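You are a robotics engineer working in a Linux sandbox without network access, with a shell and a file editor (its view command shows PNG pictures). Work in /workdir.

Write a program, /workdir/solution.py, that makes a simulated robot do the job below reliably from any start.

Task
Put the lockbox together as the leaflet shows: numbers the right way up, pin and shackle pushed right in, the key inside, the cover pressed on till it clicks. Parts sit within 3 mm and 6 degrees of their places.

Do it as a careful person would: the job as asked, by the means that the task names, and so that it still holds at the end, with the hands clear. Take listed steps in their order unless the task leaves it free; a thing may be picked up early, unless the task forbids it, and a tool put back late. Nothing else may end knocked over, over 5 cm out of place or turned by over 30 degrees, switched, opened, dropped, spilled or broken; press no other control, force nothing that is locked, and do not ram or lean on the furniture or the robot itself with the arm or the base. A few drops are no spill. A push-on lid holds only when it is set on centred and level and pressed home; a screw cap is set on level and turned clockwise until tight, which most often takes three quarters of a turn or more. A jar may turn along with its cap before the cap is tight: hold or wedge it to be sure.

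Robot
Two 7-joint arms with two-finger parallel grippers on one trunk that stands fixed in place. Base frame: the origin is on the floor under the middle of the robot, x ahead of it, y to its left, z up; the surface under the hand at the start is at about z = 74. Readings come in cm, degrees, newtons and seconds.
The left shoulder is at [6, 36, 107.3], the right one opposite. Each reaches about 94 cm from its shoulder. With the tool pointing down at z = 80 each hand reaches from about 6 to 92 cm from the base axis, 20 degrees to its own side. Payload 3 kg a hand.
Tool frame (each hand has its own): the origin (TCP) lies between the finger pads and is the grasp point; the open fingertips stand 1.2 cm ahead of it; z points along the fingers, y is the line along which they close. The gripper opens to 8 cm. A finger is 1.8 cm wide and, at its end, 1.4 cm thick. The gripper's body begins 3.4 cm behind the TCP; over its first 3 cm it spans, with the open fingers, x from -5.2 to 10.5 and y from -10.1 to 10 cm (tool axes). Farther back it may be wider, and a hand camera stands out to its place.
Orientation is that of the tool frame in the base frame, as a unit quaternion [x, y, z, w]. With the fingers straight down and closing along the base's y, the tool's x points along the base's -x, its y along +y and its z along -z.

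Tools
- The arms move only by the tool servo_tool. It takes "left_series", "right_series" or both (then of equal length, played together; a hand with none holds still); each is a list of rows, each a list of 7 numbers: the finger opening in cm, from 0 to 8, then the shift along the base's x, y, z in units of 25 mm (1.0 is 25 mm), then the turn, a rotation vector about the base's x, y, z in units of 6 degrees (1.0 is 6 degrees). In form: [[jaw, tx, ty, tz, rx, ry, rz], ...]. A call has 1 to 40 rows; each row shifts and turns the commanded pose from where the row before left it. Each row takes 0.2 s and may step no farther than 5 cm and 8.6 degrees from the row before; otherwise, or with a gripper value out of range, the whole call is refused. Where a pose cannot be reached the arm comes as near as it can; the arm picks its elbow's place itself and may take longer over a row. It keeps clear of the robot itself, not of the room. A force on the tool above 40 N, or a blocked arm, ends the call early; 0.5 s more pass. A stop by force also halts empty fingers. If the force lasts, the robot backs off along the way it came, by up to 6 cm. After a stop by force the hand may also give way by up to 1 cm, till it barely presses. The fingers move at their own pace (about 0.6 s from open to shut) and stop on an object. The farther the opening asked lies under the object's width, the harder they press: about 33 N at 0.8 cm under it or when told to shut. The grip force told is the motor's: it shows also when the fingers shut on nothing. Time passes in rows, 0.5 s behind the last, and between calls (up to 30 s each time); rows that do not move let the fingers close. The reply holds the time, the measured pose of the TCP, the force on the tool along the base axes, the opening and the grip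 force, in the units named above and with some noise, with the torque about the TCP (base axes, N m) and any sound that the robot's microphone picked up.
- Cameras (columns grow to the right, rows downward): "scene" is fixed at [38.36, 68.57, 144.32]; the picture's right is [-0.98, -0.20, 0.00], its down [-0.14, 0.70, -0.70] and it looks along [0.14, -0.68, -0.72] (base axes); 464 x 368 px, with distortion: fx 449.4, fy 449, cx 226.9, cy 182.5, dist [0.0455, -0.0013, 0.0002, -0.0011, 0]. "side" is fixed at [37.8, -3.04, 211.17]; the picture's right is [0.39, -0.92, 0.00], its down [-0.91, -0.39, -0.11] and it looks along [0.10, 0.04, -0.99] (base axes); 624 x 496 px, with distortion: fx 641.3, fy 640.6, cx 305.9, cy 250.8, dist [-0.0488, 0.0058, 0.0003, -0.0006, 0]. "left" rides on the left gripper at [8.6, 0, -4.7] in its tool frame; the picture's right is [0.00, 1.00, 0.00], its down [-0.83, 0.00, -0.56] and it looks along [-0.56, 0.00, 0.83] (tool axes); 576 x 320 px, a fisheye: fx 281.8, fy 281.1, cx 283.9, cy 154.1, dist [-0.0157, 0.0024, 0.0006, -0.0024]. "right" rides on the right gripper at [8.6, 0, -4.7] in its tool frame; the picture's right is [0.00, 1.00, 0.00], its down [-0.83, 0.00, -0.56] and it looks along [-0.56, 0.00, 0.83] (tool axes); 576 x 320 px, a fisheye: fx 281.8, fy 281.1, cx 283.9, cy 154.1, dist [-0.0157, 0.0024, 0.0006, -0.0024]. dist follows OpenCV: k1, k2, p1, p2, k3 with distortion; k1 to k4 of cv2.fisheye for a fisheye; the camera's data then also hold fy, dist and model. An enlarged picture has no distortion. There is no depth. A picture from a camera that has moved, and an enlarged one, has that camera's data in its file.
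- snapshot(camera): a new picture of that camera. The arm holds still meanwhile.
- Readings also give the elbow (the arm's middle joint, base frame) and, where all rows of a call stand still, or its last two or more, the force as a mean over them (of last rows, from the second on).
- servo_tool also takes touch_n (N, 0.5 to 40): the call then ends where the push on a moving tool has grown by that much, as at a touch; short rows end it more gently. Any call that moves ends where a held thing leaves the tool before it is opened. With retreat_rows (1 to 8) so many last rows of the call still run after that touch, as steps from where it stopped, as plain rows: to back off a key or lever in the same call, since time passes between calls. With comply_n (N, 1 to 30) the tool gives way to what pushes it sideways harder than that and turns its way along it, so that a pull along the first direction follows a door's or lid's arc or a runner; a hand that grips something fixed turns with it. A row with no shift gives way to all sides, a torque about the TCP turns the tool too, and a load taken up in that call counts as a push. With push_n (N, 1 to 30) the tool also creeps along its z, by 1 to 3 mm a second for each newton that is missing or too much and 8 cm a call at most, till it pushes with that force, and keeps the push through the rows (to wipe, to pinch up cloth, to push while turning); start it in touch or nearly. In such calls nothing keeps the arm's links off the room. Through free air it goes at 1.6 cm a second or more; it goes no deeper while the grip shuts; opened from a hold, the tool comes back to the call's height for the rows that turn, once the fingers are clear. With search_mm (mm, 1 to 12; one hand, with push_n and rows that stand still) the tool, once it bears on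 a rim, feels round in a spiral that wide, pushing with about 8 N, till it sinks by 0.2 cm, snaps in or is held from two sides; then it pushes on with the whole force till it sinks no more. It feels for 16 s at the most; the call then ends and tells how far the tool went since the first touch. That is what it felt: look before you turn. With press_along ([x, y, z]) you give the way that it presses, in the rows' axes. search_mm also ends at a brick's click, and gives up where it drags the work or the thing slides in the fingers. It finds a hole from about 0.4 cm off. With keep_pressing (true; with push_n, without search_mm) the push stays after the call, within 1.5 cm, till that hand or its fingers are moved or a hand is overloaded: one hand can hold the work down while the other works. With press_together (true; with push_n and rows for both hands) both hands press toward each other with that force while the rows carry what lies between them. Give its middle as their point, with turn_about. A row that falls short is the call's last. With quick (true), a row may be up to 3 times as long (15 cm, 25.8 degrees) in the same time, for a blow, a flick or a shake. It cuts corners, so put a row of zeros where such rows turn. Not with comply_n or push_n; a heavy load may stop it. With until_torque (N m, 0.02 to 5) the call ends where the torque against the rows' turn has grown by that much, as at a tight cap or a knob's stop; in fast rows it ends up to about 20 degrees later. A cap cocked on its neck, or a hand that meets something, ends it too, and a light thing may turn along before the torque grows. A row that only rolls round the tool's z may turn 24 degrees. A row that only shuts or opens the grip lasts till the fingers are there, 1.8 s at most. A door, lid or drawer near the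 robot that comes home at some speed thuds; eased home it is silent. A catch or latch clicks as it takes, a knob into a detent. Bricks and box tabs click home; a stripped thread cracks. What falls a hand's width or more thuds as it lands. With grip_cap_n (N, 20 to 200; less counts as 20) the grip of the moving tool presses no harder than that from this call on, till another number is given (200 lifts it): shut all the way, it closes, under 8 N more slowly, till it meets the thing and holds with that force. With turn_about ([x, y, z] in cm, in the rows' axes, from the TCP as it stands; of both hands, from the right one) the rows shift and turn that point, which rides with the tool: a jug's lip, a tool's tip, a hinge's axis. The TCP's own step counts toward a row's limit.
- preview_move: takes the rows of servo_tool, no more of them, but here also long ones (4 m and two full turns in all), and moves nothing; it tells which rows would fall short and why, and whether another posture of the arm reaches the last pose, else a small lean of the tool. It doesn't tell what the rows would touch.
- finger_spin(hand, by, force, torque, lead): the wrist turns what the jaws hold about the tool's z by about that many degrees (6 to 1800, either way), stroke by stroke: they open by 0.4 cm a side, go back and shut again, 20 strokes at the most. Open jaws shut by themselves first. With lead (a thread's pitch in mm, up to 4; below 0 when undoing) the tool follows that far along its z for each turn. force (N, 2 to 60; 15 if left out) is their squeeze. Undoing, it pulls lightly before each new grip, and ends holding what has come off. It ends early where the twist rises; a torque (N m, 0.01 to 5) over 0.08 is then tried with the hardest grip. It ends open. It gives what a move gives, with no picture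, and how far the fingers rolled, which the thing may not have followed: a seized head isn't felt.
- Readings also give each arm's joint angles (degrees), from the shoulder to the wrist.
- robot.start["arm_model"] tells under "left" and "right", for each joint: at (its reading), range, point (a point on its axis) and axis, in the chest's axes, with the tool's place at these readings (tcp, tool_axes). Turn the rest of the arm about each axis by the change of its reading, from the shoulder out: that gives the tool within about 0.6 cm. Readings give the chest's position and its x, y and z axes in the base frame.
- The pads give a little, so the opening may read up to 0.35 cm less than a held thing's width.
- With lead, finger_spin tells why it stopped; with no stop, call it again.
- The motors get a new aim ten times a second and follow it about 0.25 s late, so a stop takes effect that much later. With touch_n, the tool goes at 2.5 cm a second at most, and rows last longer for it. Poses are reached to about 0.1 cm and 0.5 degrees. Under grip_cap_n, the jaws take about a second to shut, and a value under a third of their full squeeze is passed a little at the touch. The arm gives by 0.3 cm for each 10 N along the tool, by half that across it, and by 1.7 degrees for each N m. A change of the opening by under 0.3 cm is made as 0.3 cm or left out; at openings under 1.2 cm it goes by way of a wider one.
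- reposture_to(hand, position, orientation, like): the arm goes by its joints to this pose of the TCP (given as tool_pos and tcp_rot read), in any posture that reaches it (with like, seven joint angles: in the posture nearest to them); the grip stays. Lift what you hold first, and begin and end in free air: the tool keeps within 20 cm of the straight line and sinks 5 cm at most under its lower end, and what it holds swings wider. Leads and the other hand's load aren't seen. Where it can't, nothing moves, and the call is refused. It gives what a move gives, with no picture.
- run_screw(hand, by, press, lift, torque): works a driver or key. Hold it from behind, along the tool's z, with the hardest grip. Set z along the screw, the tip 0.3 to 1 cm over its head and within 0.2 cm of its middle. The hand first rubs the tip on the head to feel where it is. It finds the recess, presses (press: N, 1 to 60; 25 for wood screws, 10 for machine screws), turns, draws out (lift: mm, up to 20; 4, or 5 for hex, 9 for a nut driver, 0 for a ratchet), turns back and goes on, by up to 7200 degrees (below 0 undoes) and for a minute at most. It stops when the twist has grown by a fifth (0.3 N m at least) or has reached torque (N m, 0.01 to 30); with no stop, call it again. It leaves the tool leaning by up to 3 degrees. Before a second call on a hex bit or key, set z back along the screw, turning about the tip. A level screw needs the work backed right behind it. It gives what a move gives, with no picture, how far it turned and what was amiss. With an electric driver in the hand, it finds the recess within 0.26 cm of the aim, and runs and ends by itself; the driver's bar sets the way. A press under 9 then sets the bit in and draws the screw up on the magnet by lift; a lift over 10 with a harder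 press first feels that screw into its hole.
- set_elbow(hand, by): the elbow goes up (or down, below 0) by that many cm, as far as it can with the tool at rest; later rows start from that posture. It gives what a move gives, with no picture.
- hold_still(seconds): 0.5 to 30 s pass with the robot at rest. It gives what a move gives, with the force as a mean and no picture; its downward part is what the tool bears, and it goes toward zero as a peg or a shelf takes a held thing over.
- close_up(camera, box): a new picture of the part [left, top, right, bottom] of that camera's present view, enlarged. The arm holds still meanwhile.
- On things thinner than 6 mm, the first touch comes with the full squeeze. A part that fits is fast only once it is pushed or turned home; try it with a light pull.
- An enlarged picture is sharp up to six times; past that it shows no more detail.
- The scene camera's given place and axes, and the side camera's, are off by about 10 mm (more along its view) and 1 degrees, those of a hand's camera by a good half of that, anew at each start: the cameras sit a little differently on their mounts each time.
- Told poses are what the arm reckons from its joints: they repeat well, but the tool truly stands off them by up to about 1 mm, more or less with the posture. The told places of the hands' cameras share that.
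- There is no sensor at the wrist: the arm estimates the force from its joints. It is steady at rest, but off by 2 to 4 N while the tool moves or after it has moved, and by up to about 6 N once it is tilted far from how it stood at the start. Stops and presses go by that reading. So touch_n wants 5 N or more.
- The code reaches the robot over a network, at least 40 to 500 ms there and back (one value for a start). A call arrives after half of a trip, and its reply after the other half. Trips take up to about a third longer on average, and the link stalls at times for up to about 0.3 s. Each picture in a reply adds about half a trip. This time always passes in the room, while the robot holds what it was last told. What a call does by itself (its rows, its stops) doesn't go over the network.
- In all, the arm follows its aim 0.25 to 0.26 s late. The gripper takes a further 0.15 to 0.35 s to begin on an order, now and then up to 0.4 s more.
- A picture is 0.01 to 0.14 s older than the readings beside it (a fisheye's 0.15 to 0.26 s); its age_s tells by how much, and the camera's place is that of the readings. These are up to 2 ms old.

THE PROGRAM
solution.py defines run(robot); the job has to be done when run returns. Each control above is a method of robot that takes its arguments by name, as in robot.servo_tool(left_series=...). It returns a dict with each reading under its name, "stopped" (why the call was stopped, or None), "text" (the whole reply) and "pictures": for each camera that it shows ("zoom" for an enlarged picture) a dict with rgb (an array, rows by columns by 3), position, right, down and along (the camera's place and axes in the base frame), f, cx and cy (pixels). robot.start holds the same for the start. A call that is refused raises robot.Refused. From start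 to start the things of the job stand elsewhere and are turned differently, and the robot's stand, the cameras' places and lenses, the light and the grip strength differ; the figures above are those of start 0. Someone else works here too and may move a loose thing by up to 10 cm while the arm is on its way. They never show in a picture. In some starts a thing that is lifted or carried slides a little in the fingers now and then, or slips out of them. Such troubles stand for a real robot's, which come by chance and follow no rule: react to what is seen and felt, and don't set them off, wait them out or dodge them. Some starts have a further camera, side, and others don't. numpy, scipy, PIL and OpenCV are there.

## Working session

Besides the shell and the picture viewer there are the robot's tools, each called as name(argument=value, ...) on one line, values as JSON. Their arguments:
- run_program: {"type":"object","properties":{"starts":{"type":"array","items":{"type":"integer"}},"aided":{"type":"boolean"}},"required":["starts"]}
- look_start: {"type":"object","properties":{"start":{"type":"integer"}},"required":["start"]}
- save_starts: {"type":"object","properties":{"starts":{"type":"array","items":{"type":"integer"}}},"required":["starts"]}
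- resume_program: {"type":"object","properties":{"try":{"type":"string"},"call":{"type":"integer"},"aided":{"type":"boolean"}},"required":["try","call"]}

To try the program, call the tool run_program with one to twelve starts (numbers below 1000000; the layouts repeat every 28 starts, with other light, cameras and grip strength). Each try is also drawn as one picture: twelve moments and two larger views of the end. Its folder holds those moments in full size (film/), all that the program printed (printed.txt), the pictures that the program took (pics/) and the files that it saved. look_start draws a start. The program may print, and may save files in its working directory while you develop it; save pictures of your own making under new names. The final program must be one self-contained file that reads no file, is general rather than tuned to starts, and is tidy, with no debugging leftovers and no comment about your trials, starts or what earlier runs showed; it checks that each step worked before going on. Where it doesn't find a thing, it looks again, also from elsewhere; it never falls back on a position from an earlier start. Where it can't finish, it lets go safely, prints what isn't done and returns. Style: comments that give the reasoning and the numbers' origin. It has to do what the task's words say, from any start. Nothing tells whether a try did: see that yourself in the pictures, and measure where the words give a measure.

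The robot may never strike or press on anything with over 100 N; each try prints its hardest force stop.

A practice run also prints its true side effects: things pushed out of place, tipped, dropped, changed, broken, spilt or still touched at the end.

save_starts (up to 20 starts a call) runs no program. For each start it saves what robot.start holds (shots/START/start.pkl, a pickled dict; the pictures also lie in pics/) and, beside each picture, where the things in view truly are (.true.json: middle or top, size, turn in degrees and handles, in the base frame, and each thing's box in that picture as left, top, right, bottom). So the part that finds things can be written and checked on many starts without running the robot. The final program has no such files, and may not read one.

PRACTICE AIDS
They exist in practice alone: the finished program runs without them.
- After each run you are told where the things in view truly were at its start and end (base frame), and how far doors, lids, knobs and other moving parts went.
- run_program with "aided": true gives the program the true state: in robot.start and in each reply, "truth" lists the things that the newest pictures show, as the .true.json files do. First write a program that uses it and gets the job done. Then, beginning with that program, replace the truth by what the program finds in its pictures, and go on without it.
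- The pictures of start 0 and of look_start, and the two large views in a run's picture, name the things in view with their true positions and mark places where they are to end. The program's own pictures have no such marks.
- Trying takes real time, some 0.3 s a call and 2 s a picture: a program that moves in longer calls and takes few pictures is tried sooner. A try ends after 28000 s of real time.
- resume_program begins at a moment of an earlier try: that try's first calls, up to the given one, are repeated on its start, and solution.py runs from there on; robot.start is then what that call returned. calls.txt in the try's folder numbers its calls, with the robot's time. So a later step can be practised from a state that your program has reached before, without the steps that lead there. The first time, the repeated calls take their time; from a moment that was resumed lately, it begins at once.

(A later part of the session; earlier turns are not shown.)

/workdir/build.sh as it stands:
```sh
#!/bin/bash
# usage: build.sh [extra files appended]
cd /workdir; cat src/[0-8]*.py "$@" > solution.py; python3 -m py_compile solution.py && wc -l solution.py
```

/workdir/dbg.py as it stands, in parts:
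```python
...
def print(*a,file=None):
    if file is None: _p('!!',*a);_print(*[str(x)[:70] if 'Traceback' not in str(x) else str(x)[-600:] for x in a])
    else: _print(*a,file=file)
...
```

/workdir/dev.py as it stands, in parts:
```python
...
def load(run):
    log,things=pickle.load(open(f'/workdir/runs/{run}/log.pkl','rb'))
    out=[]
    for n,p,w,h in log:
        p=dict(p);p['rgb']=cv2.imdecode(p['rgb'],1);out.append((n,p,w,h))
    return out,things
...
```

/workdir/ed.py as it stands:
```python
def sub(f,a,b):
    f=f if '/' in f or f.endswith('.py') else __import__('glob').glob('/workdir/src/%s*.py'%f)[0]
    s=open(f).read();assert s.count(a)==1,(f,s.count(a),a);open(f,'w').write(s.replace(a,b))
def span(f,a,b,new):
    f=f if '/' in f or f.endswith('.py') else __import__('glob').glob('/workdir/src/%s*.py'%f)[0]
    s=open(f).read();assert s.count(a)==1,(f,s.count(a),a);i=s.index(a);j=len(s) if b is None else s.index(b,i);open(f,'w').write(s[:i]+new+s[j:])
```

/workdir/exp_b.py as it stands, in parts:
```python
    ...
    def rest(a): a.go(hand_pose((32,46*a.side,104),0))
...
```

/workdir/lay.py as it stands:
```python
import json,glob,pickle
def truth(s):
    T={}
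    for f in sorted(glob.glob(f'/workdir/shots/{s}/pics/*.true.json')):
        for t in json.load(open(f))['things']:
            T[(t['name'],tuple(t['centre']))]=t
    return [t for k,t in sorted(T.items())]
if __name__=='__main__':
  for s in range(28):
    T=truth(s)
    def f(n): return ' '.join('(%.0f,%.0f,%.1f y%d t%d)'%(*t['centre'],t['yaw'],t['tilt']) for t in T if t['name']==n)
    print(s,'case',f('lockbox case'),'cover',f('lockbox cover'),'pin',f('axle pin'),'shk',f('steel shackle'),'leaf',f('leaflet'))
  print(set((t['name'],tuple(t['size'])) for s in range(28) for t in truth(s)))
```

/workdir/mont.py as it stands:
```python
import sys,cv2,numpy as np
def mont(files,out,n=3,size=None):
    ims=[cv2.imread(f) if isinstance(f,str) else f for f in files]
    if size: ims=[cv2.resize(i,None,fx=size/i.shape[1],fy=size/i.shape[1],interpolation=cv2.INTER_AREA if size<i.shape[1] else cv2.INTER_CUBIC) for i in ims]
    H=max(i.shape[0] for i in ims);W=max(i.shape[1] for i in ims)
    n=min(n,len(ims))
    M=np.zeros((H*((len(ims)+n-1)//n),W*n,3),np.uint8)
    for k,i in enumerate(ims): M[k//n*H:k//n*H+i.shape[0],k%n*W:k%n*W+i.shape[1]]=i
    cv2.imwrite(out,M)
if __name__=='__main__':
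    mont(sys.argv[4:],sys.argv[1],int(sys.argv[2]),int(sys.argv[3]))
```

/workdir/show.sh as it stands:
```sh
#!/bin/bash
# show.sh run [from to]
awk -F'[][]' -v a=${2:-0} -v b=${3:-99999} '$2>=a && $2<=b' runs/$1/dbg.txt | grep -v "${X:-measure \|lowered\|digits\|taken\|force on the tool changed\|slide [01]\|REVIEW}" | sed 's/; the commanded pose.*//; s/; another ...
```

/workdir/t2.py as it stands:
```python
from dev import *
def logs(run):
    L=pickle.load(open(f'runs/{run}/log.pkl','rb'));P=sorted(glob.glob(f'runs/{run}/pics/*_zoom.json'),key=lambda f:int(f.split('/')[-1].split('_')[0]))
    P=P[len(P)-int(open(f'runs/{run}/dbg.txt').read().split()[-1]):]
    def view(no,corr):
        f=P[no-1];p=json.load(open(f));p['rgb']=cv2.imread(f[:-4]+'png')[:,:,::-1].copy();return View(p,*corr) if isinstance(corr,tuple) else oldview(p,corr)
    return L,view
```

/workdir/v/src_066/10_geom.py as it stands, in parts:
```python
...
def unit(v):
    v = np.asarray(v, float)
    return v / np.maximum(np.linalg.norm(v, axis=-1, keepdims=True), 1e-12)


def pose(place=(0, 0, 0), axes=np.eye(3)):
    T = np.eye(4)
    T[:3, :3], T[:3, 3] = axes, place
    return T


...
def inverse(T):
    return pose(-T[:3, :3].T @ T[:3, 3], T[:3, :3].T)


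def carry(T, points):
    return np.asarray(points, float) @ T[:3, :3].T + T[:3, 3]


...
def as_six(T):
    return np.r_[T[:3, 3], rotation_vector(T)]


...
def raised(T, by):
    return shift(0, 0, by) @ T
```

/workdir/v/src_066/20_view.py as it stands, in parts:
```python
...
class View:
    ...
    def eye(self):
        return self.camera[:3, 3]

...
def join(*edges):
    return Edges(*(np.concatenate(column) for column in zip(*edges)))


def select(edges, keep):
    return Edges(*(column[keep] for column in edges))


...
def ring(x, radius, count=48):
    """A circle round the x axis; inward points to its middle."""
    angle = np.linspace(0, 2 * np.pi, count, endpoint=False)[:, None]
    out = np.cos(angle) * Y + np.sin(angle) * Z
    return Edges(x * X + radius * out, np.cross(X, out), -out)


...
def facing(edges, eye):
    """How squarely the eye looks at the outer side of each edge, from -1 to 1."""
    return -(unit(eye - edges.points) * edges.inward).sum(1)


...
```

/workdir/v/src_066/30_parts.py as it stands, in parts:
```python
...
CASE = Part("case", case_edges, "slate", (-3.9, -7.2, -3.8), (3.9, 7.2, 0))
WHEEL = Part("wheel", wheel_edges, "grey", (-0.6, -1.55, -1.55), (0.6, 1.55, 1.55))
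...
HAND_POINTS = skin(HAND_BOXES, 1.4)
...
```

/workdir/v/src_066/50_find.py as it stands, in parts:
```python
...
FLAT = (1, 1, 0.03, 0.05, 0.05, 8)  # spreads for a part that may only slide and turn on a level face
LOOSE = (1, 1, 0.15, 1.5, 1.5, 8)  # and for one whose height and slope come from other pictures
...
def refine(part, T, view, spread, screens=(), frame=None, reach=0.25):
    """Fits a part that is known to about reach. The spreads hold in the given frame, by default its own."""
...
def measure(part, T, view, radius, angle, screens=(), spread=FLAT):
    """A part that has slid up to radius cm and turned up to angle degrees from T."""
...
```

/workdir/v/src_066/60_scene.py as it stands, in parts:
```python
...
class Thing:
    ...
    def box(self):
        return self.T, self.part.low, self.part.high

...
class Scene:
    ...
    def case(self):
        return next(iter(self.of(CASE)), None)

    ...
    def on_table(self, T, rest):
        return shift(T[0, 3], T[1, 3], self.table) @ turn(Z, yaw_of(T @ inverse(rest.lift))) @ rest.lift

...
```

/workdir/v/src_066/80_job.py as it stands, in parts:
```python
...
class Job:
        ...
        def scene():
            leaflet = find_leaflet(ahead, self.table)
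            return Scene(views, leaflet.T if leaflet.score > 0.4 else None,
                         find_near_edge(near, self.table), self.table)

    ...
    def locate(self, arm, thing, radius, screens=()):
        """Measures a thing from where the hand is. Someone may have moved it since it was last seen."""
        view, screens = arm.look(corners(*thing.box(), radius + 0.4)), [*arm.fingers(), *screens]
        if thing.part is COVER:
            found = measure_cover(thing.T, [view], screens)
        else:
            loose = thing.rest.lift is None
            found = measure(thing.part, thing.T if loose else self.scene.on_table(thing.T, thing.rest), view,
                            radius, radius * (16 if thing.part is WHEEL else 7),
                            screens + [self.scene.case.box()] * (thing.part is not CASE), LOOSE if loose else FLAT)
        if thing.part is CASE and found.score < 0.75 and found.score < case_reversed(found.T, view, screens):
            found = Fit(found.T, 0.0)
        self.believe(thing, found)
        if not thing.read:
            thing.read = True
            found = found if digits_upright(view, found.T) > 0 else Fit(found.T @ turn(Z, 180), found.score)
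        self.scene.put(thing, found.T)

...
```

run_program(starts=[223,224,225,226,227,228])

```text
start 223: the program ran to its end; ended at 2377 s after 1464 calls; force stops 1, the hardest at 40 N; side effects: none; picture: runs/067_start223/film.png
truly, at the start (base frame, cm): lockbox case middle [70.7, 11.5, 75.9], turned 116.0 degrees; number wheel middle [49.2, -10.1, 75.5], turned 169.0 degrees; number wheel middle [71.2, -22.4, 75.5], turned -50.0 degrees; number wheel middle [49.0, -17.7, 75.5], turned -60.0 degrees; axle pin middle [61.6, -26.7, 74.5], turned 157.0 degrees; steel shackle middle [73.0, -4.0, 76.2], turned -100.0 degrees; door key middle [56.5, 17.3, 74.5], turned -18.0 degrees; lockbox cover middle [74.2, 38.6, 76.0], turned 96.0 degrees; wheel holder middle [61.0, -15.0, 74.8], turned -90.0 degrees; shackle block middle [71.7, -3.8, 74.9], turned -100.0 degrees; cover rest block middle [74.9, 30.6, 75.2], turned -120.0 degrees
truly, at the end (base frame, cm): lockbox case middle [39.8, -0.1, 75.9], turned -26.0 degrees; number wheel middle [41.5, -0.7, 76.8], turned -26.0 degrees; number wheel middle [39.9, 0.1, 76.8], turned -26.0 degrees; number wheel middle [38.2, 0.9, 76.8], turned -26.0 degrees; axle pin middle [40.7, -0.3, 76.9], turned -26.0 degrees; steel shackle middle [43.5, 7.5, 76.0], turned -26.0 degrees; door key middle [37.6, -4.6, 76.5], turned -25.0 degrees; lockbox cover middle [39.8, -0.1, 77.9], turned -26.0 degrees
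the case isn't where it was seen; looking again
the left hand has lost what it held; looking again
the right hand has lost what it held; looking again
the right hand has lost what it held; looking again
the fingers were stopped on their way to the wheel; looking again
the fingers were stopped on their way to the wheel; looking again
the right hand has lost what it held; looking again
the right hand has lost what it held; looking again
the shackle isn't where it was seen; looking again
the shackle isn't where it was seen; looking again
the lockbox is together

start 224: the program ran to its end; ended at 573 s after 374 calls; force stops 0; side effects: none; picture: runs/067_start224/film.png
truly, at the start (base frame, cm): lockbox case middle [60.7, 0.2, 75.9], turned 89.0 degrees; number wheel middle [49.8, -18.0, 75.5], turned -166.0 degrees; number wheel middle [44.5, -7.4, 75.5], turned -142.0 degrees; number wheel middle [57.9, 15.0, 75.5], turned -71.0 degrees; axle pin middle [59.7, -18.5, 75.5], turned -91.0 degrees; steel shackle middle [76.9, -18.9, 76.2], turned -68.0 degrees; door key middle [45.2, 4.3, 74.5], turned 174.0 degrees; lockbox cover middle [53.1, 33.0, 76.2], turned -178.0 degrees; cover rest block middle [54.1, 27.2, 75.2], turned -91.0 degrees; wheel holder middle [62.6, -14.4, 74.8], turned -91.0 degrees; shackle block middle [75.6, -19.4, 74.9], turned -68.0 degrees; leaflet middle [85.3, 12.0, 87.3], turned -89.0 degrees
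truly, at the end (base frame, cm): lockbox case middle [35.8, -8.4, 75.9], turned 14.0 degrees; number wheel middle [37.5, -7.8, 76.8], turned 14.0 degrees; number wheel middle [35.8, -8.2, 76.9], turned 14.0 degrees; number wheel middle [34.0, -8.6, 76.9], turned 14.0 degrees; axle pin middle [36.6, -7.9, 76.9], turned 14.0 degrees; steel shackle middle [33.8, -0.2, 76.0], turned 14.0 degrees; door key middle [37.0, -13.4, 76.5], turned 13.0 degrees; lockbox cover middle [35.8, -8.4, 77.9], turned 14.0 degrees; cover rest block middle [54.1, 27.2, 75.2], turned -91.0 degrees
the lockbox is together

start 225: the program ran to its end; ended at 859 s after 620 calls; force stops 0; side effects: none; picture: runs/067_start225/film.png
truly, at the start (base frame, cm): lockbox case middle [69.4, 14.2, 75.9], turned 99.0 degrees; number wheel middle [68.0, 2.6, 75.5], turned -168.0 degrees; number wheel middle [62.6, 4.3, 75.5], turned -151.0 degrees; number wheel middle [71.3, -17.5, 75.5], turned 58.0 degrees; axle pin middle [40.6, -11.6, 74.5], turned 48.0 degrees; steel shackle middle [76.7, -5.0, 76.2], turned -77.0 degrees; door key middle [55.1, 24.1, 74.5], turned -18.0 degrees; lockbox cover middle [52.2, 30.1, 75.6], turned 22.0 degrees; wheel holder middle [61.0, -15.0, 74.8], turned -90.0 degrees; shackle block middle [75.5, -5.3, 74.9], turned -77.0 degrees; cover rest block middle [67.0, 29.0, 75.2], turned -90.0 degrees
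truly, at the end (base frame, cm): lockbox case middle [46.1, 5.7, 75.9], turned 100.0 degrees; number wheel middle [45.6, 7.4, 76.8], turned 100.0 degrees; number wheel middle [46.2, 3.9, 76.8], turned 100.0 degrees; number wheel middle [45.9, 5.7, 76.9], turned 100.0 degrees; axle pin middle [45.7, 6.6, 76.9], turned 100.0 degrees; steel shackle middle [37.8, 4.3, 76.0], turned 100.0 degrees; door key middle [51.1, 6.6, 76.5], turned 100.0 degrees; lockbox cover middle [46.1, 5.7, 77.9], turned 100.0 degrees
the left hand has lost what it held; looking again
the lockbox is together

start 226: the program ran to its end; ended at 572 s after 407 calls; force stops 0; side effects: none; picture: runs/067_start226/film.png
truly, at the start (base frame, cm): lockbox case middle [64.4, 7.2, 75.9], turned -59.0 degrees; number wheel middle [37.1, 3.4, 75.5], turned -150.0 degrees; number wheel middle [50.9, 9.8, 75.5], turned -157.0 degrees; number wheel middle [41.7, -15.0, 75.5], turned 178.0 degrees; axle pin middle [54.8, -28.9, 74.5], turned 93.0 degrees; steel shackle middle [70.5, -12.2, 76.2], turned -99.0 degrees; door key middle [50.3, 16.5, 74.5], turned 67.0 degrees; lockbox cover middle [63.4, 20.9, 75.2], turned 79.0 degrees; shackle block middle [69.2, -12.0, 74.9], turned -99.0 degrees; wheel holder middle [56.0, -10.0, 74.8], turned -90.0 degrees; cover rest block middle [62.0, 34.0, 75.2], turned -90.0 degrees
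truly, at the end (base frame, cm): lockbox case middle [33.7, -10.2, 75.9], turned -14.0 degrees; number wheel middle [32.0, -9.6, 76.8], turned -14.0 degrees; number wheel middle [35.5, -10.5, 76.8], turned -14.0 degrees; number wheel middle [33.7, -10.0, 76.8], turned -14.0 degrees; axle pin middle [34.6, -10.3, 76.9], turned -14.0 degrees; steel shackle middle [35.8, -2.1, 76.0], turned -14.0 degrees; door key middle [32.5, -15.3, 76.5], turned -14.0 degrees; lockbox cover middle [33.7, -10.2, 77.9], turned -15.0 degrees; cover rest block middle [62.0, 34.0, 75.2], turned -90.0 degrees
the lockbox is together

start 227: the program ran to its end; ended at 756 s after 530 calls; force stops 0; side effects: none; picture: runs/067_start227/film.png
truly, at the start (base frame, cm): lockbox case middle [78.0, 6.8, 75.9], turned -64.0 degrees; number wheel middle [72.5, 17.1, 75.5], turned 87.0 degrees; number wheel middle [70.8, -25.5, 75.5], turned 99.0 degrees; number wheel middle [53.8, -7.1, 75.5], turned -175.0 degrees; axle pin middle [47.1, -20.7, 74.5], turned 31.0 degrees; steel shackle middle [82.3, -12.4, 76.2], turned -117.0 degrees; door key middle [53.6, 1.4, 74.5], turned -147.0 degrees; lockbox cover middle [69.7, 28.2, 76.4], turned -1.0 degrees; cover rest block middle [74.7, 32.7, 75.2], turned -67.0 degrees; wheel holder middle [66.0, -15.0, 74.8], turned -90.0 degrees; shackle block middle [81.1, -11.8, 74.9], turned -117.0 degrees
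truly, at the end (base frame, cm): lockbox case middle [41.8, 0.4, 75.9], turned -155.0 degrees; number wheel middle [40.3, -0.5, 76.8], turned -155.0 degrees; number wheel middle [42.0, 0.2, 76.9], turned -155.0 degrees; number wheel middle [43.6, 1.0, 76.8], turned -155.0 degrees; axle pin middle [41.1, -0.2, 76.9], turned -155.0 degrees; steel shackle middle [45.4, -7.2, 76.0], turned -155.0 degrees; door key middle [39.6, 5.0, 76.5], turned -153.0 degrees; lockbox cover middle [41.8, 0.4, 77.9], turned -155.0 degrees
the right hand has lost what it held; looking again
the lockbox is together

start 228: the program ran to its end; ended at 552 s after 364 calls; force stops 0; side effects: none; picture: runs/067_start228/film.png
truly, at the start (base frame, cm): lockbox case middle [40.5, -6.0, 75.9], turned 37.0 degrees; number wheel middle [64.5, 6.1, 75.5], turned -132.0 degrees; number wheel middle [43.6, -21.0, 75.5], turned -7.0 degrees; number wheel middle [53.6, -27.7, 75.5], turned 116.0 degrees; axle pin middle [52.9, -16.3, 75.5], turned -82.0 degrees; steel shackle middle [70.7, -8.3, 76.2], turned -91.0 degrees; door key middle [45.3, 14.4, 74.5], turned -152.0 degrees; lockbox cover middle [63.2, 24.6, 76.5], turned 8.0 degrees; cover rest block middle [67.7, 26.8, 75.2], turned -96.0 degrees; wheel holder middle [55.2, -11.8, 74.8], turned -82.0 degrees; shackle block middle [69.3, -8.3, 74.9], turned -91.0 degrees; leaflet middle [89.1, 2.1, 87.3], turned -87.0 degrees
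truly, at the end (base frame, cm): lockbox case middle [40.4, -6.5, 75.9], turned 37.0 degrees; number wheel middle [40.3, -6.3, 76.9], turned 37.0 degrees; number wheel middle [41.7, -5.2, 76.8], turned 37.0 degrees; number wheel middle [38.9, -7.4, 76.8], turned 37.0 degrees; axle pin middle [41.0, -5.7, 76.9], turned 37.0 degrees; steel shackle middle [35.3, 0.2, 76.0], turned 37.0 degrees; door key middle [43.5, -10.5, 76.5], turned 37.0 degrees; lockbox cover middle [40.4, -6.5, 77.9], turned 37.0 degrees
the lockbox is together
```

```bash
cd /workdir; cat brief.sh; ./brief.sh 067_start223 | cut -c1-220
```

```text
#!/bin/bash
X="measure \|held .* \[\|digits\|taken\|slide [01]\|REVIEW\|unwound\|review.*True\|review.*False\|lowered\|force on the tool changed\| cal \|slide_home True\|press_on True" W=${W:-175} ./show.sh "$@" | uniq -f2
[74] 116s table 73.970 [-1.5 -0.5  0.8]
[74] 116s SURVEY case(70.8 11.5 115) cover(74.3 38.7 95) key(56.8 17.3 -17) pin(61.7 -26.8 157) shackle(73.4 -4.1 -99) wheel(49.1 -17.7 120) wheel(71.3 -22.4 129) wheel(49.3 -
[74] 116s PLAN wheel 1 : case at [70.8 11.5] 115, left arm, cost 1.3 (grip 0 lean 0) -> [44.  0.] -94
[86] 158s !! the case isn't where it was seen; looking again
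[132] 214s SURVEY case(67.8 19.0 123) cover(74.3 38.6 96) key(56.7 17.3 -17) pin(61.6 -26.8 157) shackle(73.3 -4.1 -99) wheel(49.1 -17.7 121) wheel(71.3 -22.4 130) wheel(49.2 
[132] 214s PLAN wheel 1 : case at [67.8 19. ] 123, left arm, cost 1.2 (grip 0 lean 0) -> [44.  0.] -101
[155] 272s !! the left hand has lost what it held; looking again
[156] 272s    stop stopped in row 1 (left hand): the force on the tool passed its limit at 40 N (the readings are from after the stop)
[218] 360s SURVEY case(44.0 -0.3 -101) cover(74.4 38.8 96) key(56.8 17.3 -17) pin(61.6 -26.9 157) shackle(73.3 -4.0 -99) wheel(49.1 -17.7 118) wheel(49.3 -10.1 169) wheel(71.2
[218] 360s PLAN wheel 1 : case at [44.  -0.3] -101, left arm, cost 1.0 (grip 0 lean 0) -> [44.  0.] -101
[241] 419s PLAN wheel 1 : wheel at [ 49.1 -17.7] 118, right arm, cost 0.1 (grip 0 lean 0) 
[248] 431s PLAN wheel 1 : wheel at [ 49.  -17.8] -59, right arm, cost 0.1 (grip 0 lean 0) 
[264] 459s !! the right hand has lost what it held; looking again
[361] 589s SURVEY case(44.1 0.0 -101) cover(74.3 38.7 95) key(56.7 17.3 -17) pin(61.6 -26.9 157) shackle(73.4 -4.1 -99) wheel(49.3 -10.1 169) wheel(37.3 -8.4 109) wheel(71.3 -
[361] 589s PLAN wheel 1 : wheel at [37.3 -8.4] 109, left arm, cost 0.1 (grip 0 lean 0) 
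[369] 630s PLAN wheel 1 : wheel at [37.2 -8.4] -70, left arm, cost 0.1 (grip 0 lean 0) 
[400] 677s PLAN wheel 2 : wheel at [ 71.3 -22.5] 129, right arm, cost 0.3 (grip 0 lean 0) 
[410] 695s PLAN wheel 2 : wheel at [ 71.1 -22.4] -49, right arm, cost 0.3 (grip 0 lean 0) 
[450] 764s PLAN wheel 3 : wheel at [ 49.3 -10.1] 169, right arm, cost 1.3 (grip 1 lean 11) -> [ 50. -10.] -85
[453] 768s PLAN wheel 3 : wheel at [ 49.2 -10.2] 169, right arm, cost 1.3 (grip 1 lean 12) -> [ 50. -10.] -85
[469] 798s PLAN wheel 3 : wheel at [ 50. -10.] -85, right arm, cost 0.1 (grip 0 lean 0) 
[487] 821s !! the right hand has lost what it held; looking again
[559] 912s SURVEY case(44.1 0.0 -101) cover(74.3 38.6 96) key(56.6 17.3 -18) pin(61.7 -26.9 157) shackle(73.3 -4.2 -99) wheel(54.0 -2.3 150)
[559] 912s PLAN wheel 3 : wheel at [54.  -2.3] 150, right arm, cost 3.7 (grip 3 lean 0) -> [ 48. -10.] 135
[587] 979s PLAN wheel 3 : wheel at [ 48. -10.] 134, right arm, cost 1.5 (grip 1 lean 47) -> [ 50. -10.] -75
[598] 997s !! the fingers were stopped on their way to the wheel; looking again
[673] 1104s SURVEY case(44.0 0.0 -101) cover(74.3 38.7 96) key(56.7 17.3 -17) pin(61.7 -26.8 157) shackle(73.3 -4.1 -99) wheel(47.9 -10.1 32)
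[673] 1104s PLAN wheel 3 : wheel at [ 47.9 -10.1] 32, right arm, cost 1.5 (grip 1 lean 47) -> [ 50. -10.] -72
[685] 1143s !! the fingers were stopped on their way to the wheel; looking again
[765] 1259s SURVEY case(44.1 -0.0 -101) cover(74.3 38.6 96) key(56.8 17.3 -17) pin(61.7 -26.8 157) shackle(73.3 -4.1 -99) wheel(48.0 -10.0 75)
[765] 1259s PLAN wheel 3 : wheel at [ 48. -10.] 75, right arm, cost 1.5 (grip 1 lean 47) -> [ 50. -10.] -74
[786] 1319s PLAN wheel 3 : wheel at [ 50. -10.] -74, right arm, cost 0.1 (grip 0 lean 0) 
[795] 1339s PLAN wheel 3 : wheel at [ 50.5 -10.2] -74, right arm, cost 0.1 (grip 0 lean 0) 
[828] 1387s PLAN pin : pin at [ 61.7 -26.8] 157, right arm, cost 3.5 (grip 3 lean 0) -> [ 48. -14.] -142
[844] 1415s !! the right hand has lost what it held; looking again
[933] 1536s SURVEY case(44.1 0.0 -101) cover(74.2 38.6 96) key(56.7 17.3 -17) pin(61.9 -27.0 156) shackle(73.3 -4.1 -99)
[933] 1536s PLAN pin : pin at [ 61.9 -27. ] 156, right arm, cost 3.5 (grip 3 lean 0) -> [ 48. -14.] -143
[956] 1588s PLAN pin : pin at [ 48. -14.] -143, left arm, cost 0.3 (grip 0 lean 0) 
[1007] 1666s PLAN shackle : shackle at [73.3 -4.1] -99, right arm, cost 0.6 (grip 0 lean 0) 
[1039] 1718s !! the right hand has lost what it held; looking again
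[1116] 1816s SURVEY case(44.1 0.2 -101) cover(74.3 38.7 96) key(56.8 17.3 -17) shackle(55.1 -2.1 -103)
[1116] 1816s PLAN shackle : shackle at [55.1 -2.1] -103, right arm, cost 0.3 (grip 0 lean 0) 
[1121] 1840s !! the shackle isn't where it was seen; looking again
[1205] 1950s SURVEY case(44.1 0.2 -101) cover(74.3 38.7 96) key(56.7 17.3 -17) shackle(52.6 -1.3 -11)
[1205] 1950s PLAN shackle : case at [44.1  0.2] -101, right arm, cost 2.7 (grip 2 lean 0) -> [40.  0.] -26
[1228] 2011s PLAN shackle : shackle at [52.6 -1.3] -11, right arm, cost 1.6 (grip 1 lean 12) -> [54. -2.] 123
[1233] 2016s !! the shackle isn't where it was seen; looking again
[1319] 2129s SURVEY case(40.0 0.2 -26) cover(74.2 38.6 96) key(56.6 17.3 -18) shackle(55.5 -2.4 -99)
[1319] 2129s PLAN shackle : shackle at [55.5 -2.4] -99, right arm, cost 1.5 (grip 1 lean 0) -> [50. -8.] -9
[1341] 2182s PLAN shackle : shackle at [50. -8.] -9, right arm, cost 0.1 (grip 0 lean 0) 
[1386] 2240s PLAN key : key at [56.6 17.3] -18, left arm, cost 0.1 (grip 0 lean 0) 
[1426] 2302s PLAN cover : cover at [74.2 38.6] 96, left arm, cost 0.5 (grip 0 lean 13) 
[1464] 2377s !! the lockbox is together
[1464] 2377s real 1318s pics 291
```

```bash
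cd /workdir; sed -n '/^\[14[0-9]\]\|^\[15[0-9]\]/p' runs/067_start223/dbg.txt | cut -c1-300; grep -n "^15[0-8]\b" runs/067_start223/calls.txt | cut -c1-400; ./show.sh 067_start223 587 600 | cut -c1-200;  ./show.sh 067_start223 1116 1122 | cut -c1-200; ./show.sh 067_start223 1228 1234 | cut -c1-200
```

```text
[141] 246s   measure case 0.95 [0.11 0.05 0.02 0.14]
[143] 250s   lowered [-0.   -0.02 -0.07] [ 0.4  1.1 -0.4] rows left None
[144] 250s   measure case 0.97 [0.02 0.01 0.03 0.  ]
[148] 256s   lowered [ 0.01 -0.05  0.06] [0.3 2.5 0. ] rows left None
[151] 261s   taken, width 7.8
[155] 270s    stop stopped in row 9 (left hand): the held thing left the tool; the commanded pose is now the  []
[155] 272s !! the left hand has lost what it held; looking again
[156] 272s    stop stopped in row 1 (left hand): the force on the tool passed its limit at 40 N (the readings are from after the stop); the commanded pose is now the measured one []
150:150 259.6 s servo_tool
151:151 260.8 s servo_tool
152:152 261.2 s preview_move
153:153 268.5 s servo_tool
154:154 269.6 s servo_tool
155:155 272.5 s servo_tool
156:156 273.6 s servo_tool
157:157 276.0 s servo_tool
158:158 276.3 s preview_move
[587] 979s PLAN wheel 3 : wheel at [ 48. -10.] 134, right arm, cost 1.5 (grip 1 lean 47) -> [ 50. -10.] -75
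[598] 997s !! the fingers were stopped on their way to the wheel; looking again
[1116] 1816s   review shackle False 
[1116] 1816s SURVEY case(44.1 0.2 -101) cover(74.3 38.7 96) key(56.8 17.3 -17) shackle(55.1 -2.1 -103)
[1116] 1816s PLAN shackle : shackle at [55.1 -2.1] -103, right arm, cost 0.3 (grip 0 lean 0) 
[1121] 1840s !! the shackle isn't where it was seen; looking again
[1228] 2011s PLAN shackle : shackle at [52.6 -1.3] -11, right arm, cost 1.6 (grip 1 lean 12) -> [54. -2.] 123
[1233] 2016s !! the shackle isn't where it was seen; looking again
```

```bash
cd /workdir; awk -F'[][]' '($2>=587&&$2<=600)||($2>=673&&$2<=686)||($2>=765&&$2<=786)||($2>=1116&&$2<=1122)||($2>=1228&&$2<=1234)' runs/067_start223/dbg.txt | cut -c1-220; grep -h "lowered" runs/067_start22*/dbg.txt | awk -F'[][]' '{split($4,a," "); if (a[3]>0.15) print}' | head -20
```

```text
[587] 979s PLAN wheel 3 : wheel at [ 48. -10.] 134, right arm, cost 1.5 (grip 1 lean 47) -> [ 50. -10.] -75
[592] 987s   measure wheel 0.55 [ 0.    0.04 -0.02  0.  ]
[594] 992s   lowered [ 0.05  0.1  -0.  ] [-0.5  0.2  1.3] rows left None
[595] 992s   measure wheel 0.78 [ 0.01 -0.    0.04 -0.  ]
[598] 995s    stop stopped in row 7 (right hand): the force on the tool changed by as much as was asked; the  []
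[598] 997s   lowered [ 0.06 -0.06  1.09] [-0.8  0.1  0.6] rows left None
[598] 997s !! the fingers were stopped on their way to the wheel; looking again
[673] 1104s   review wheel 3 False 
[673] 1104s REVIEW done: 2
[673] 1104s SURVEY case(44.0 0.0 -101) cover(74.3 38.7 96) key(56.7 17.3 -17) pin(61.7 -26.8 157) shackle(73.3 -4.1 -99) wheel(47.9 -10.1 32)
[673] 1104s PLAN wheel 3 : wheel at [ 47.9 -10.1] 32, right arm, cost 1.5 (grip 1 lean 47) -> [ 50. -10.] -72
[678] 1131s   measure wheel 0.53 [ 0.    0.12 -0.01  0.  ]
[680] 1136s   lowered [ 0.    0.08 -0.  ] [-1.6  0.3  0.7] rows left None
[681] 1136s   measure wheel 0.78 [ 0.01 -0.04 -0.05 -0.  ]
[685] 1141s    stop stopped in row 7 (right hand): the force on the tool changed by as much as was asked; the  []
[685] 1143s   lowered [-0.1   0.07  1.06] [-2.7  0.5  1.5] rows left None
[685] 1143s !! the fingers were stopped on their way to the wheel; looking again
[765] 1259s   review wheel 3 False 
[765] 1259s REVIEW done: 2
[765] 1259s SURVEY case(44.1 -0.0 -101) cover(74.3 38.6 96) key(56.8 17.3 -17) pin(61.7 -26.8 157) shackle(73.3 -4.1 -99) wheel(48.0 -10.0 75)
[765] 1259s PLAN wheel 3 : wheel at [ 48. -10.] 75, right arm, cost 1.5 (grip 1 lean 47) -> [ 50. -10.] -74
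[770] 1287s   measure wheel 0.52 [0.   0.02 0.03 0.  ]
[772] 1291s   lowered [-0.06  0.   -0.04] [-1.7 -0.4  0.8] rows left None
[773] 1291s   measure wheel 0.72 [ 0.01 -0.   -0.03 -0.  ]
[777] 1299s   lowered [-0.05 -0.07 -0.02] [-0.9  0.  -0.5] rows left None
[779] 1302s   taken, width 2.95
[784] 1315s   lowered [0.03 0.05 0.03] [-1.3  0.9  0.2] rows left None
[786] 1319s PLAN wheel 3 : wheel at [ 50. -10.] -74, right arm, cost 0.1 (grip 0 lean 0) 
[1116] 1816s   review shackle False 
[1116] 1816s REVIEW done: 4
[1116] 1816s SURVEY case(44.1 0.2 -101) cover(74.3 38.7 96) key(56.8 17.3 -17) shackle(55.1 -2.1 -103)
[1116] 1816s PLAN shackle : shackle at [55.1 -2.1] -103, right arm, cost 0.3 (grip 0 lean 0) 
[1121] 1840s   measure shackle 0.42 [ 0.04 -0.14 -0.   -1.57]
[1121] 1840s !! the shackle isn't where it was seen; looking again
[1228] 2011s PLAN shackle : shackle at [52.6 -1.3] -11, right arm, cost 1.6 (grip 1 lean 12) -> [54. -2.] 123
[1233] 2016s   measure shackle 0.10 [ 0.61 -1.03 -0.    4.27]
[1233] 2016s !! the shackle isn't where it was seen; looking again
[598] 997s   lowered [ 0.06 -0.06  1.09] [-0.8  0.1  0.6] rows left None
[685] 1143s   lowered [-0.1   0.07  1.06] [-2.7  0.5  1.5] rows left None
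[465] 659s   lowered [0.09 0.02 0.33] [-0.6 -0.7 -0.9] rows left None
```

```bash
cd /workdir; cat > /tmp/a.py <<'E'
from t2 import *
L,view=logs('067_start223')
J=pickle.load(open('runs/067_start223/joints.pkl','rb'))
for e in L:
    if e['kind']=='measure' and e['call'] in (595,681,773):
        T=raised(e['corr'][0],-3.2);p=carry(T,HAND_POINTS);k=p[:,2].argsort()[:3]
        print(e['call'],T[:3,3],'z',T[:3,2],'low',p[k],'in tool',HAND_POINTS[k[0]]);
        print([ (j[0],j[2],j[3]) for j in J if e['call']<j[0]<e['call']+5])
E
PYTHONPATH=. python3 /tmp/a.py; python3 mont.py /tmp/m.jpg 2 560 runs/067_start223/map559.png runs/067_start223/n595_wheel.jpg
```

```text
Traceback (most recent call last):
  File "/tmp/a.py", line 1, in <module>
    from t2 import *
  File "/workdir/t2.py", line 1, in <module>
    from dev import *
  File "/workdir/dev.py", line 1, in <module>
    import glob,pickle,sys,cv2,numpy as np
ModuleNotFoundError: No module named 'cv2'
```

View /tmp/m.jpg

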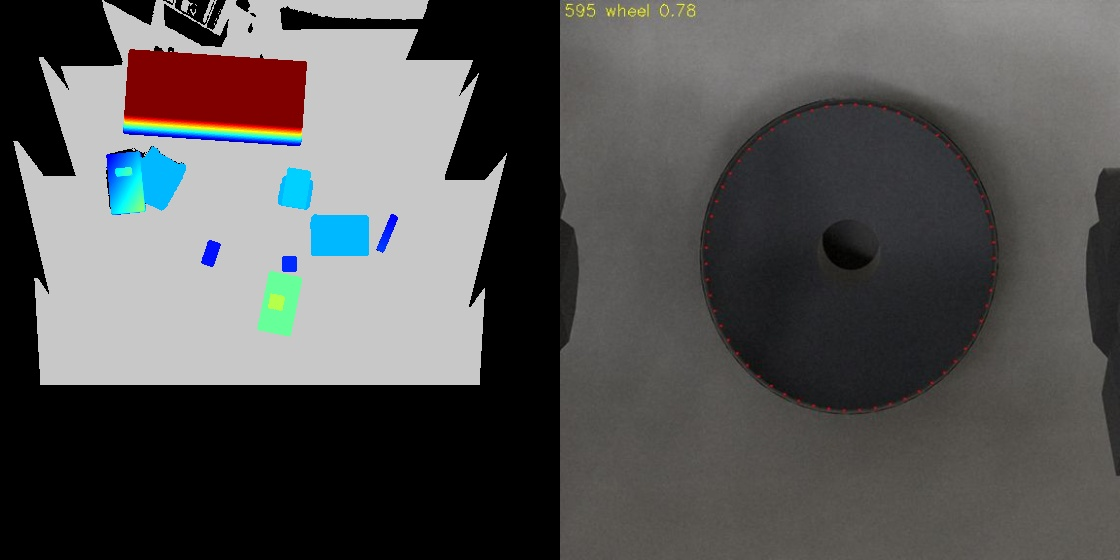

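```bash
cd /workdir; cp /tmp/a.py t88.py; python3 t88.py
```

```text
595 [ 47.71 -10.02  75.54] z [ 0.708  0.236 -0.665] low [[40.158 -9.384 74.64 ]
 [40.158 -9.384 74.64 ]
 [40.158 -9.384 74.64 ]] in tool [-5.3 -3.  -4.6]
[(596, [47.7, -10.16, 78.64], [-31.2, 42.0, 54.8, 143.4, -152.5, 45.7, -47.4]), (597, [47.68, -10.15, 78.64], [-30.9, 41.8, 54.7, 143.5, -152.3, 46.1, -47.6]), (598, [47.74, -10.21, 76.64], [-29.7, 45.8, 52.4, 142.5, -155.3, 48.6, -47.3]), (599, [47.68, -10.16, 84.0], [-37.4, 32.5, 63.2, 145.8, -146.2, 39.8, -47.6])]
681 [ 47.66 -10.01  75.54] z [ 0.684  0.292 -0.668] low [[ 42.424 -15.494  74.666]
 [ 42.424 -15.494  74.666]
 [ 42.424 -15.494  74.666]] in tool [-5.3  3.  -4.6]
[(682, [47.74, -10.11, 78.59], [-39.8, 51.8, 60.4, 144.5, -152.6, 51.1, -57.9]), (683, [47.76, -10.13, 78.67], [-40.1, 51.8, 60.5, 144.8, -153.2, 51.3, -57.4]), (684, [47.6, -10.09, 78.67], [-40.0, 51.7, 60.5, 145.0, -153.2, 51.4, -57.3]), (685, [47.59, -10.05, 76.61], [-37.8, 54.5, 57.4, 143.5, -156.0, 52.7, -56.5])]
773 [ 47.65 -10.21  75.5 ] z [ 0.567  0.479 -0.671] low [[ 44.251 -16.99   74.648]
 [ 44.251 -16.99   74.648]
 [ 44.251 -16.99   74.648]] in tool [-5.3  3.  -4.6]
[(774, [47.74, -10.26, 78.7], [-52.2, 65.7, 60.5, 138.4, -164.1, 28.4, -86.7]), (775, [47.73, -10.25, 78.59], [-51.8, 65.3, 60.3, 138.2, -163.4, 28.2, -86.9]), (776, [47.82, -10.17, 78.7], [-51.6, 65.2, 60.4, 137.8, -163.3, 27.5, -87.1]), (777, [47.71, -10.3, 75.53], [-56.0, 78.0, 58.2, 136.7, -163.4, 31.7, -99.9])]
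```

```bash
cd /workdir; python3 - <<'E'
from ed import *
sub('80','''            loose = thing.rest.lift is None
            found = measure(thing.part, thing.T if loose else self.scene.on_table(thing.T, thing.rest), view,
                            radius, radius * (16 if thing.part is WHEEL else 7),
                            screens + [self.scene.case.box()] * (thing.part is not CASE), LOOSE if loose else FLAT)
''','''            loose = thing.rest.lift is None
            # A flat wheel looks the same at any yaw, so it keeps the one that its grip was planned for.
            angle = 0 if thing.flat else radius * (16 if thing.part is WHEEL else 7)
            found = measure(thing.part, thing.T if loose else self.scene.on_table(thing.T, thing.rest), view, radius,
                            angle, screens + [self.scene.case.box()] * (thing.part is not CASE),
                            LOOSE if loose else FLAT)
''')
E
cat > t88.py <<'E'
from t2 import *
L,view=logs('067_start223')
for e in L:
    if e['kind']=='measure' and e['call'] in (592,595,678,681,770,773):
        v=view(e['no'],e['corr']);f=measure(WHEEL,e['T'],v,1.05,0,e['screens'])
        print(e['call'],as_six(inverse(e['T'])@e['out']),as_six(inverse(e['T'])@f.T),f.score)
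E
python3 t88.py; python3 mont.py /tmp/m.jpg 2 560 runs/067_start223/n1121_shackle.jpg runs/067_start223/n1233_shackle.jpg runs/067_start223/n132[0-9]_shackle.jpg
```

```text
592 [  0.002   0.037  -0.017 -16.8     0.      0.   ] [ 0.002  0.031 -0.022  0.     0.    -0.   ] 0.5333333333333333
595 [ 0.011 -0.004  0.042  0.    -0.    -0.   ] [ 0.011 -0.004  0.042  0.    -0.    -0.   ] 0.7833333333333333
678 [  0.002   0.122  -0.014 -16.8    -0.      0.   ] [ 0.002  0.126 -0.016  0.    -0.     0.   ] 0.5166666666666667
681 [ 0.009 -0.039 -0.051 -4.8    0.    -0.   ] [ 0.009 -0.04  -0.051 -0.     0.    -0.   ] 0.8
770 [ 0.002  0.023  0.028 -0.    -0.     0.   ] [ 0.002  0.023  0.028 -0.    -0.     0.   ] 0.5166666666666667
773 [ 0.006 -0.001 -0.03   4.8    0.    -0.   ] [ 0.006 -0.001 -0.03   0.     0.    -0.   ] 0.6833333333333333
```

View /tmp/m.jpg

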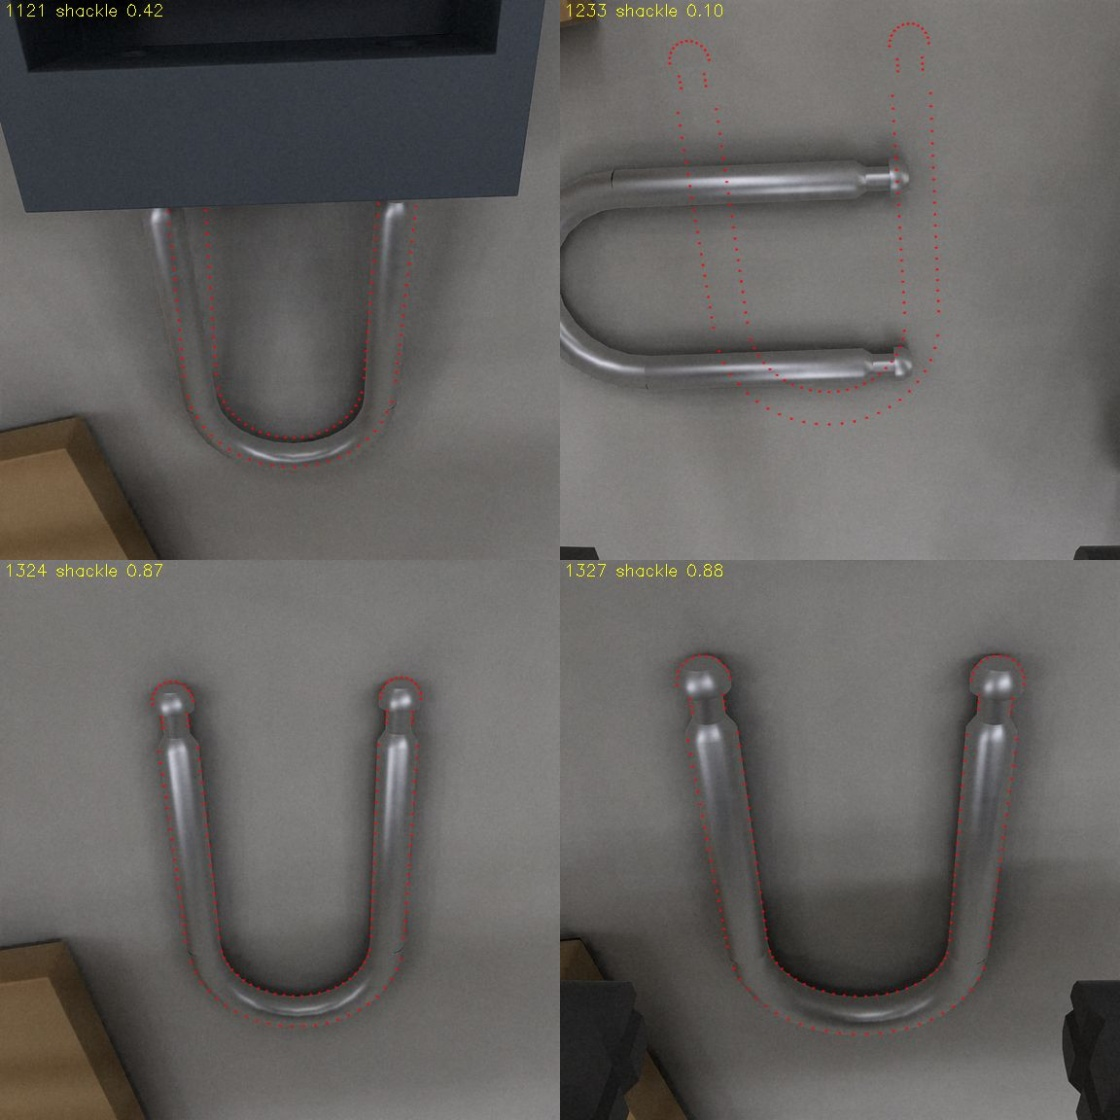

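```bash
cd /workdir; cat > t89.py <<'E'
from t2 import *
import collections
S=collections.defaultdict(list)
for f in sorted(glob.glob('runs/0[456][0-9]_*/log.pkl')):
    run=f.split('/')[1]
    if int(run[:3])<48: continue
    for e in pickle.load(open(f,'rb')):
        if e['kind'] in('measure','held','cover'):
            k=e['kind']+' '+e.get('part','')
            if k=='measure wheel' and abs(e['T'][2,0])>.7: k+=' flat'
            S[k].append((e['score'],run,e['call']))
for k,v in S.items():
    s=np.array([x[0] for x in v]);print(k,len(s),np.percentile(s,[1,5,10,25,50]).round(2),[(round(a,2),b,c) for a,b,c in sorted(v) if .3<a<.55][:14] if k not in('measure case','cover ') else '')
E
python3 t89.py
```

```text
measure case 1687 [0.07 0.27 0.32 0.73 0.97] 
measure wheel 466 [0.38 0.88 0.91 0.96 0.98] [(np.float64(0.34), '056_start136', 1391), (np.float64(0.41), '056_start136', 674), (np.float64(0.41), '056_start136', 974)]
held wheel 166 [0.78 0.8  0.82 0.85 0.87] []
measure pin 152 [0.53 0.59 0.62 0.89 0.97] [(np.float64(0.47), '059_start200', 219), (np.float64(0.51), '067_start228', 207), (np.float64(0.54), '056_start133', 192)]
held pin 92 [0.86 0.92 0.93 0.95 0.96] []
measure shackle 222 [0.13 0.34 0.4  0.57 0.85] [(np.float64(0.3), '049_start62', 725), (np.float64(0.31), '049_start62', 829), (np.float64(0.33), '049_start62', 1550), (np.float64(0.34), '049_start62', 939), (np.float64(0.34), '049_start62', 825), (np.float64(0.35), '049_start62', 1192), (np.float64(0.35), '054_start133', 2499), (np.float64(0.35), '049_start64', 458), (np.float64(0.36), '049_start62', 1082), (np.float64(0.37), '054_start133', 2395), (np.float64(0.38), '049_start62', 1188), (np.float64(0.39), '049_start62', 1552), (np.float64(0.39), '049_start62', 959), (np.float64(0.4), '049_start62',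 617)]
held shackle 75 [0.24 0.34 0.43 0.88 0.92] [(np.float64(0.34), '049_start62', 1096), (np.float64(0.34), '054_start133', 1780), (np.float64(0.34), '049_start62', 1203), (np.float64(0.34), '049_start62', 1309), (np.float64(0.42), '049_start62', 630), (np.float64(0.43), '049_start62', 492), (np.float64(0.43), '049_start62', 1563), (np.float64(0.44), '049_start62', 1416), (np.float64(0.53), '049_start62', 972)]
cover  408 [0.29 0.34 0.38 0.46 0.59] 
measure key 198 [0.   0.11 0.72 0.75 0.79] [(np.float64(0.33), '062_start216', 761)]
held key 48 [0.82 0.85 0.87 0.89 0.9 ] []
held cover 59 [0.82 0.84 0.86 0.89 0.94] []
measure cover 21 [0.23 0.24 0.29 0.44 0.45] [(np.float64(0.33), '049_start66', 534), (np.float64(0.41), '054_start120', 866), (np.float64(0.44), '049_start67', 550), (np.float64(0.44), '048_start57', 608), (np.float64(0.45), '048_start58', 412), (np.float64(0.45), '049_start66', 578), (np.float64(0.45), '054_start120', 858), (np.float64(0.45), '049_start63', 414), (np.float64(0.49), '054_start147', 420), (np.float64(0.5), '054_start136', 614), (np.float64(0.5), '048_start61', 427)]
measure wheel flat 24 [0.49 0.5  0.5  0.5  0.54] [(np.float64(0.48), '062_start216', 404), (np.float64(0.5), '048_start80', 252), (np.float64(0.5), '057_start136', 107), (np.float64(0.5), '057_start136', 112), (np.float64(0.5), '060_start21', 276), (np.float64(0.5), '060_start21', 281), (np.float64(0.5), '060_start21', 381), (np.float64(0.5), '061_start211', 239), (np.float64(0.5), '061_start211', 244), (np.float64(0.52), '067_start223', 770), (np.float64(0.53), '060_start21', 376), (np.float64(0.53), '067_start223', 678)]
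```

```bash
cd /workdir; cat > t90.py <<'E'
from t2 import *
import dev
def model(r,x):
  def wheel_edges(eye):
    near = np.sign(eye[0]);found = []
    for side in (1, -1):
        border = ring(side * 0.49, 1.595, 60)
        black = (side == near) | (facing(border, eye) > 0.5)
        found.append(select(border._replace(inward=black[:, None] * side * X), facing(border, eye) > 0.2))
    front, back = ring(near * 0.595, 1.545, 60), ring(-near * 0.595, 1.545, 60)
    axial = abs(unit(eye)[0])
    if axial>.85: front=ring(near*x,r,60)
    if axial > 0.1:
        found.append(select(front, facing(front, eye) < (0.25 if axial > 0.6 else -0.15)))
    return join(*found, select(back, facing(back, eye) > 0.5))
  return wheel_edges
for f in sorted(glob.glob('runs/0[456][0-9]_*/log.pkl')):
    run=f.split('/')[1]
    if int(run[:3])<48: continue
    L=pickle.load(open(f,'rb'));E=[e for e in L if e['kind']=='measure' and e['part']=='wheel' and abs(e['T'][2,0])>.7]
    if not E: continue
    L,view=logs(run)
    for e in E:
        v=view(e['no'],e['corr'])
        print(run,e['call'],'ax %.2f'%abs(unit(carry(inverse(e['out']),v.eye))[0]),'%.2f'%e['score'],['%.2f'%refine(replace(WHEEL,edges=model(*a)),e['out'],v,FLAT,e['screens'],pose(e['out'][:3,3])).score for a in ((1.545,.595),(1.57,.54),(1.595,.49),(1.61,.49))])
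E
python3 t90.py
```

```text
048_start80 249 ax 1.00 0.57 ['0.57', '0.72', '1.00', '0.85']
048_start80 252 ax 0.99 0.50 ['0.50', '0.75', '0.95', '0.97']
057_start136 82 ax 0.84 0.88 ['0.88', '0.88', '0.88', '0.88']
057_start136 87 ax 0.70 0.95 ['0.95', '0.95', '0.95', '0.95']
057_start136 107 ax 0.99 0.50 ['0.50', '0.77', '0.88', '1.00']
057_start136 112 ax 0.99 0.50 ['0.50', '0.98', '1.00', '0.87']
060_start21 276 ax 0.99 0.50 ['0.50', '0.93', '0.98', '0.97']
060_start21 281 ax 0.99 0.50 ['0.52', '1.00', '1.00', '0.97']
060_start21 376 ax 0.99 0.53 ['0.53', '0.67', '1.00', '0.98']
060_start21 381 ax 0.99 0.50 ['0.50', '0.73', '0.98', '0.97']
061_start211 239 ax 0.99 0.50 ['0.50', '0.75', '1.00', '0.97']
061_start211 244 ax 0.99 0.50 ['0.53', '0.78', '0.98', '1.00']
062_start208 293 ax 0.99 0.80 ['0.80', '1.00', '1.00', '0.70']
062_start208 298 ax 0.98 0.78 ['0.78', '0.98', '1.00', '1.00']
062_start216 404 ax 1.00 0.48 ['0.45', '0.48', '0.93', '1.00']
062_start216 409 ax 0.99 0.62 ['0.62', '0.80', '1.00', '1.00']
067_start223 569 ax 0.85 0.85 ['0.87', '0.87', '0.87', '0.87']
067_start223 572 ax 0.73 0.98 ['1.00', '1.00', '1.00', '1.00']
067_start223 592 ax 1.00 0.55 ['0.53', '0.97', '1.00', '0.98']
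067_start223 595 ax 0.99 0.78 ['0.88', '0.98', '0.98', '1.00']
067_start223 678 ax 1.00 0.53 ['0.53', '0.88', '0.90', '0.98']
067_start223 681 ax 0.99 0.78 ['0.78', '0.83', '0.98', '1.00']
067_start223 770 ax 1.00 0.52 ['0.52', '0.82', '0.98', '1.00']
067_start223 773 ax 0.99 0.72 ['0.72', '0.93', '1.00', '1.00']
```

```bash
cd /workdir; python3 - <<'E'
from ed import *
sub('30','''    axial = abs(unit(eye)[0])
    if axial > 0.1:
''','''    axial = abs(unit(eye)[0])
    if axial > 0.9:  # the band then stands out beyond the face
        front = ring(near * 0.49, 1.595, 60)
    if axial > 0.1:
''')
E
./build.sh dbg.py
```

```text
2303 solution.py
```

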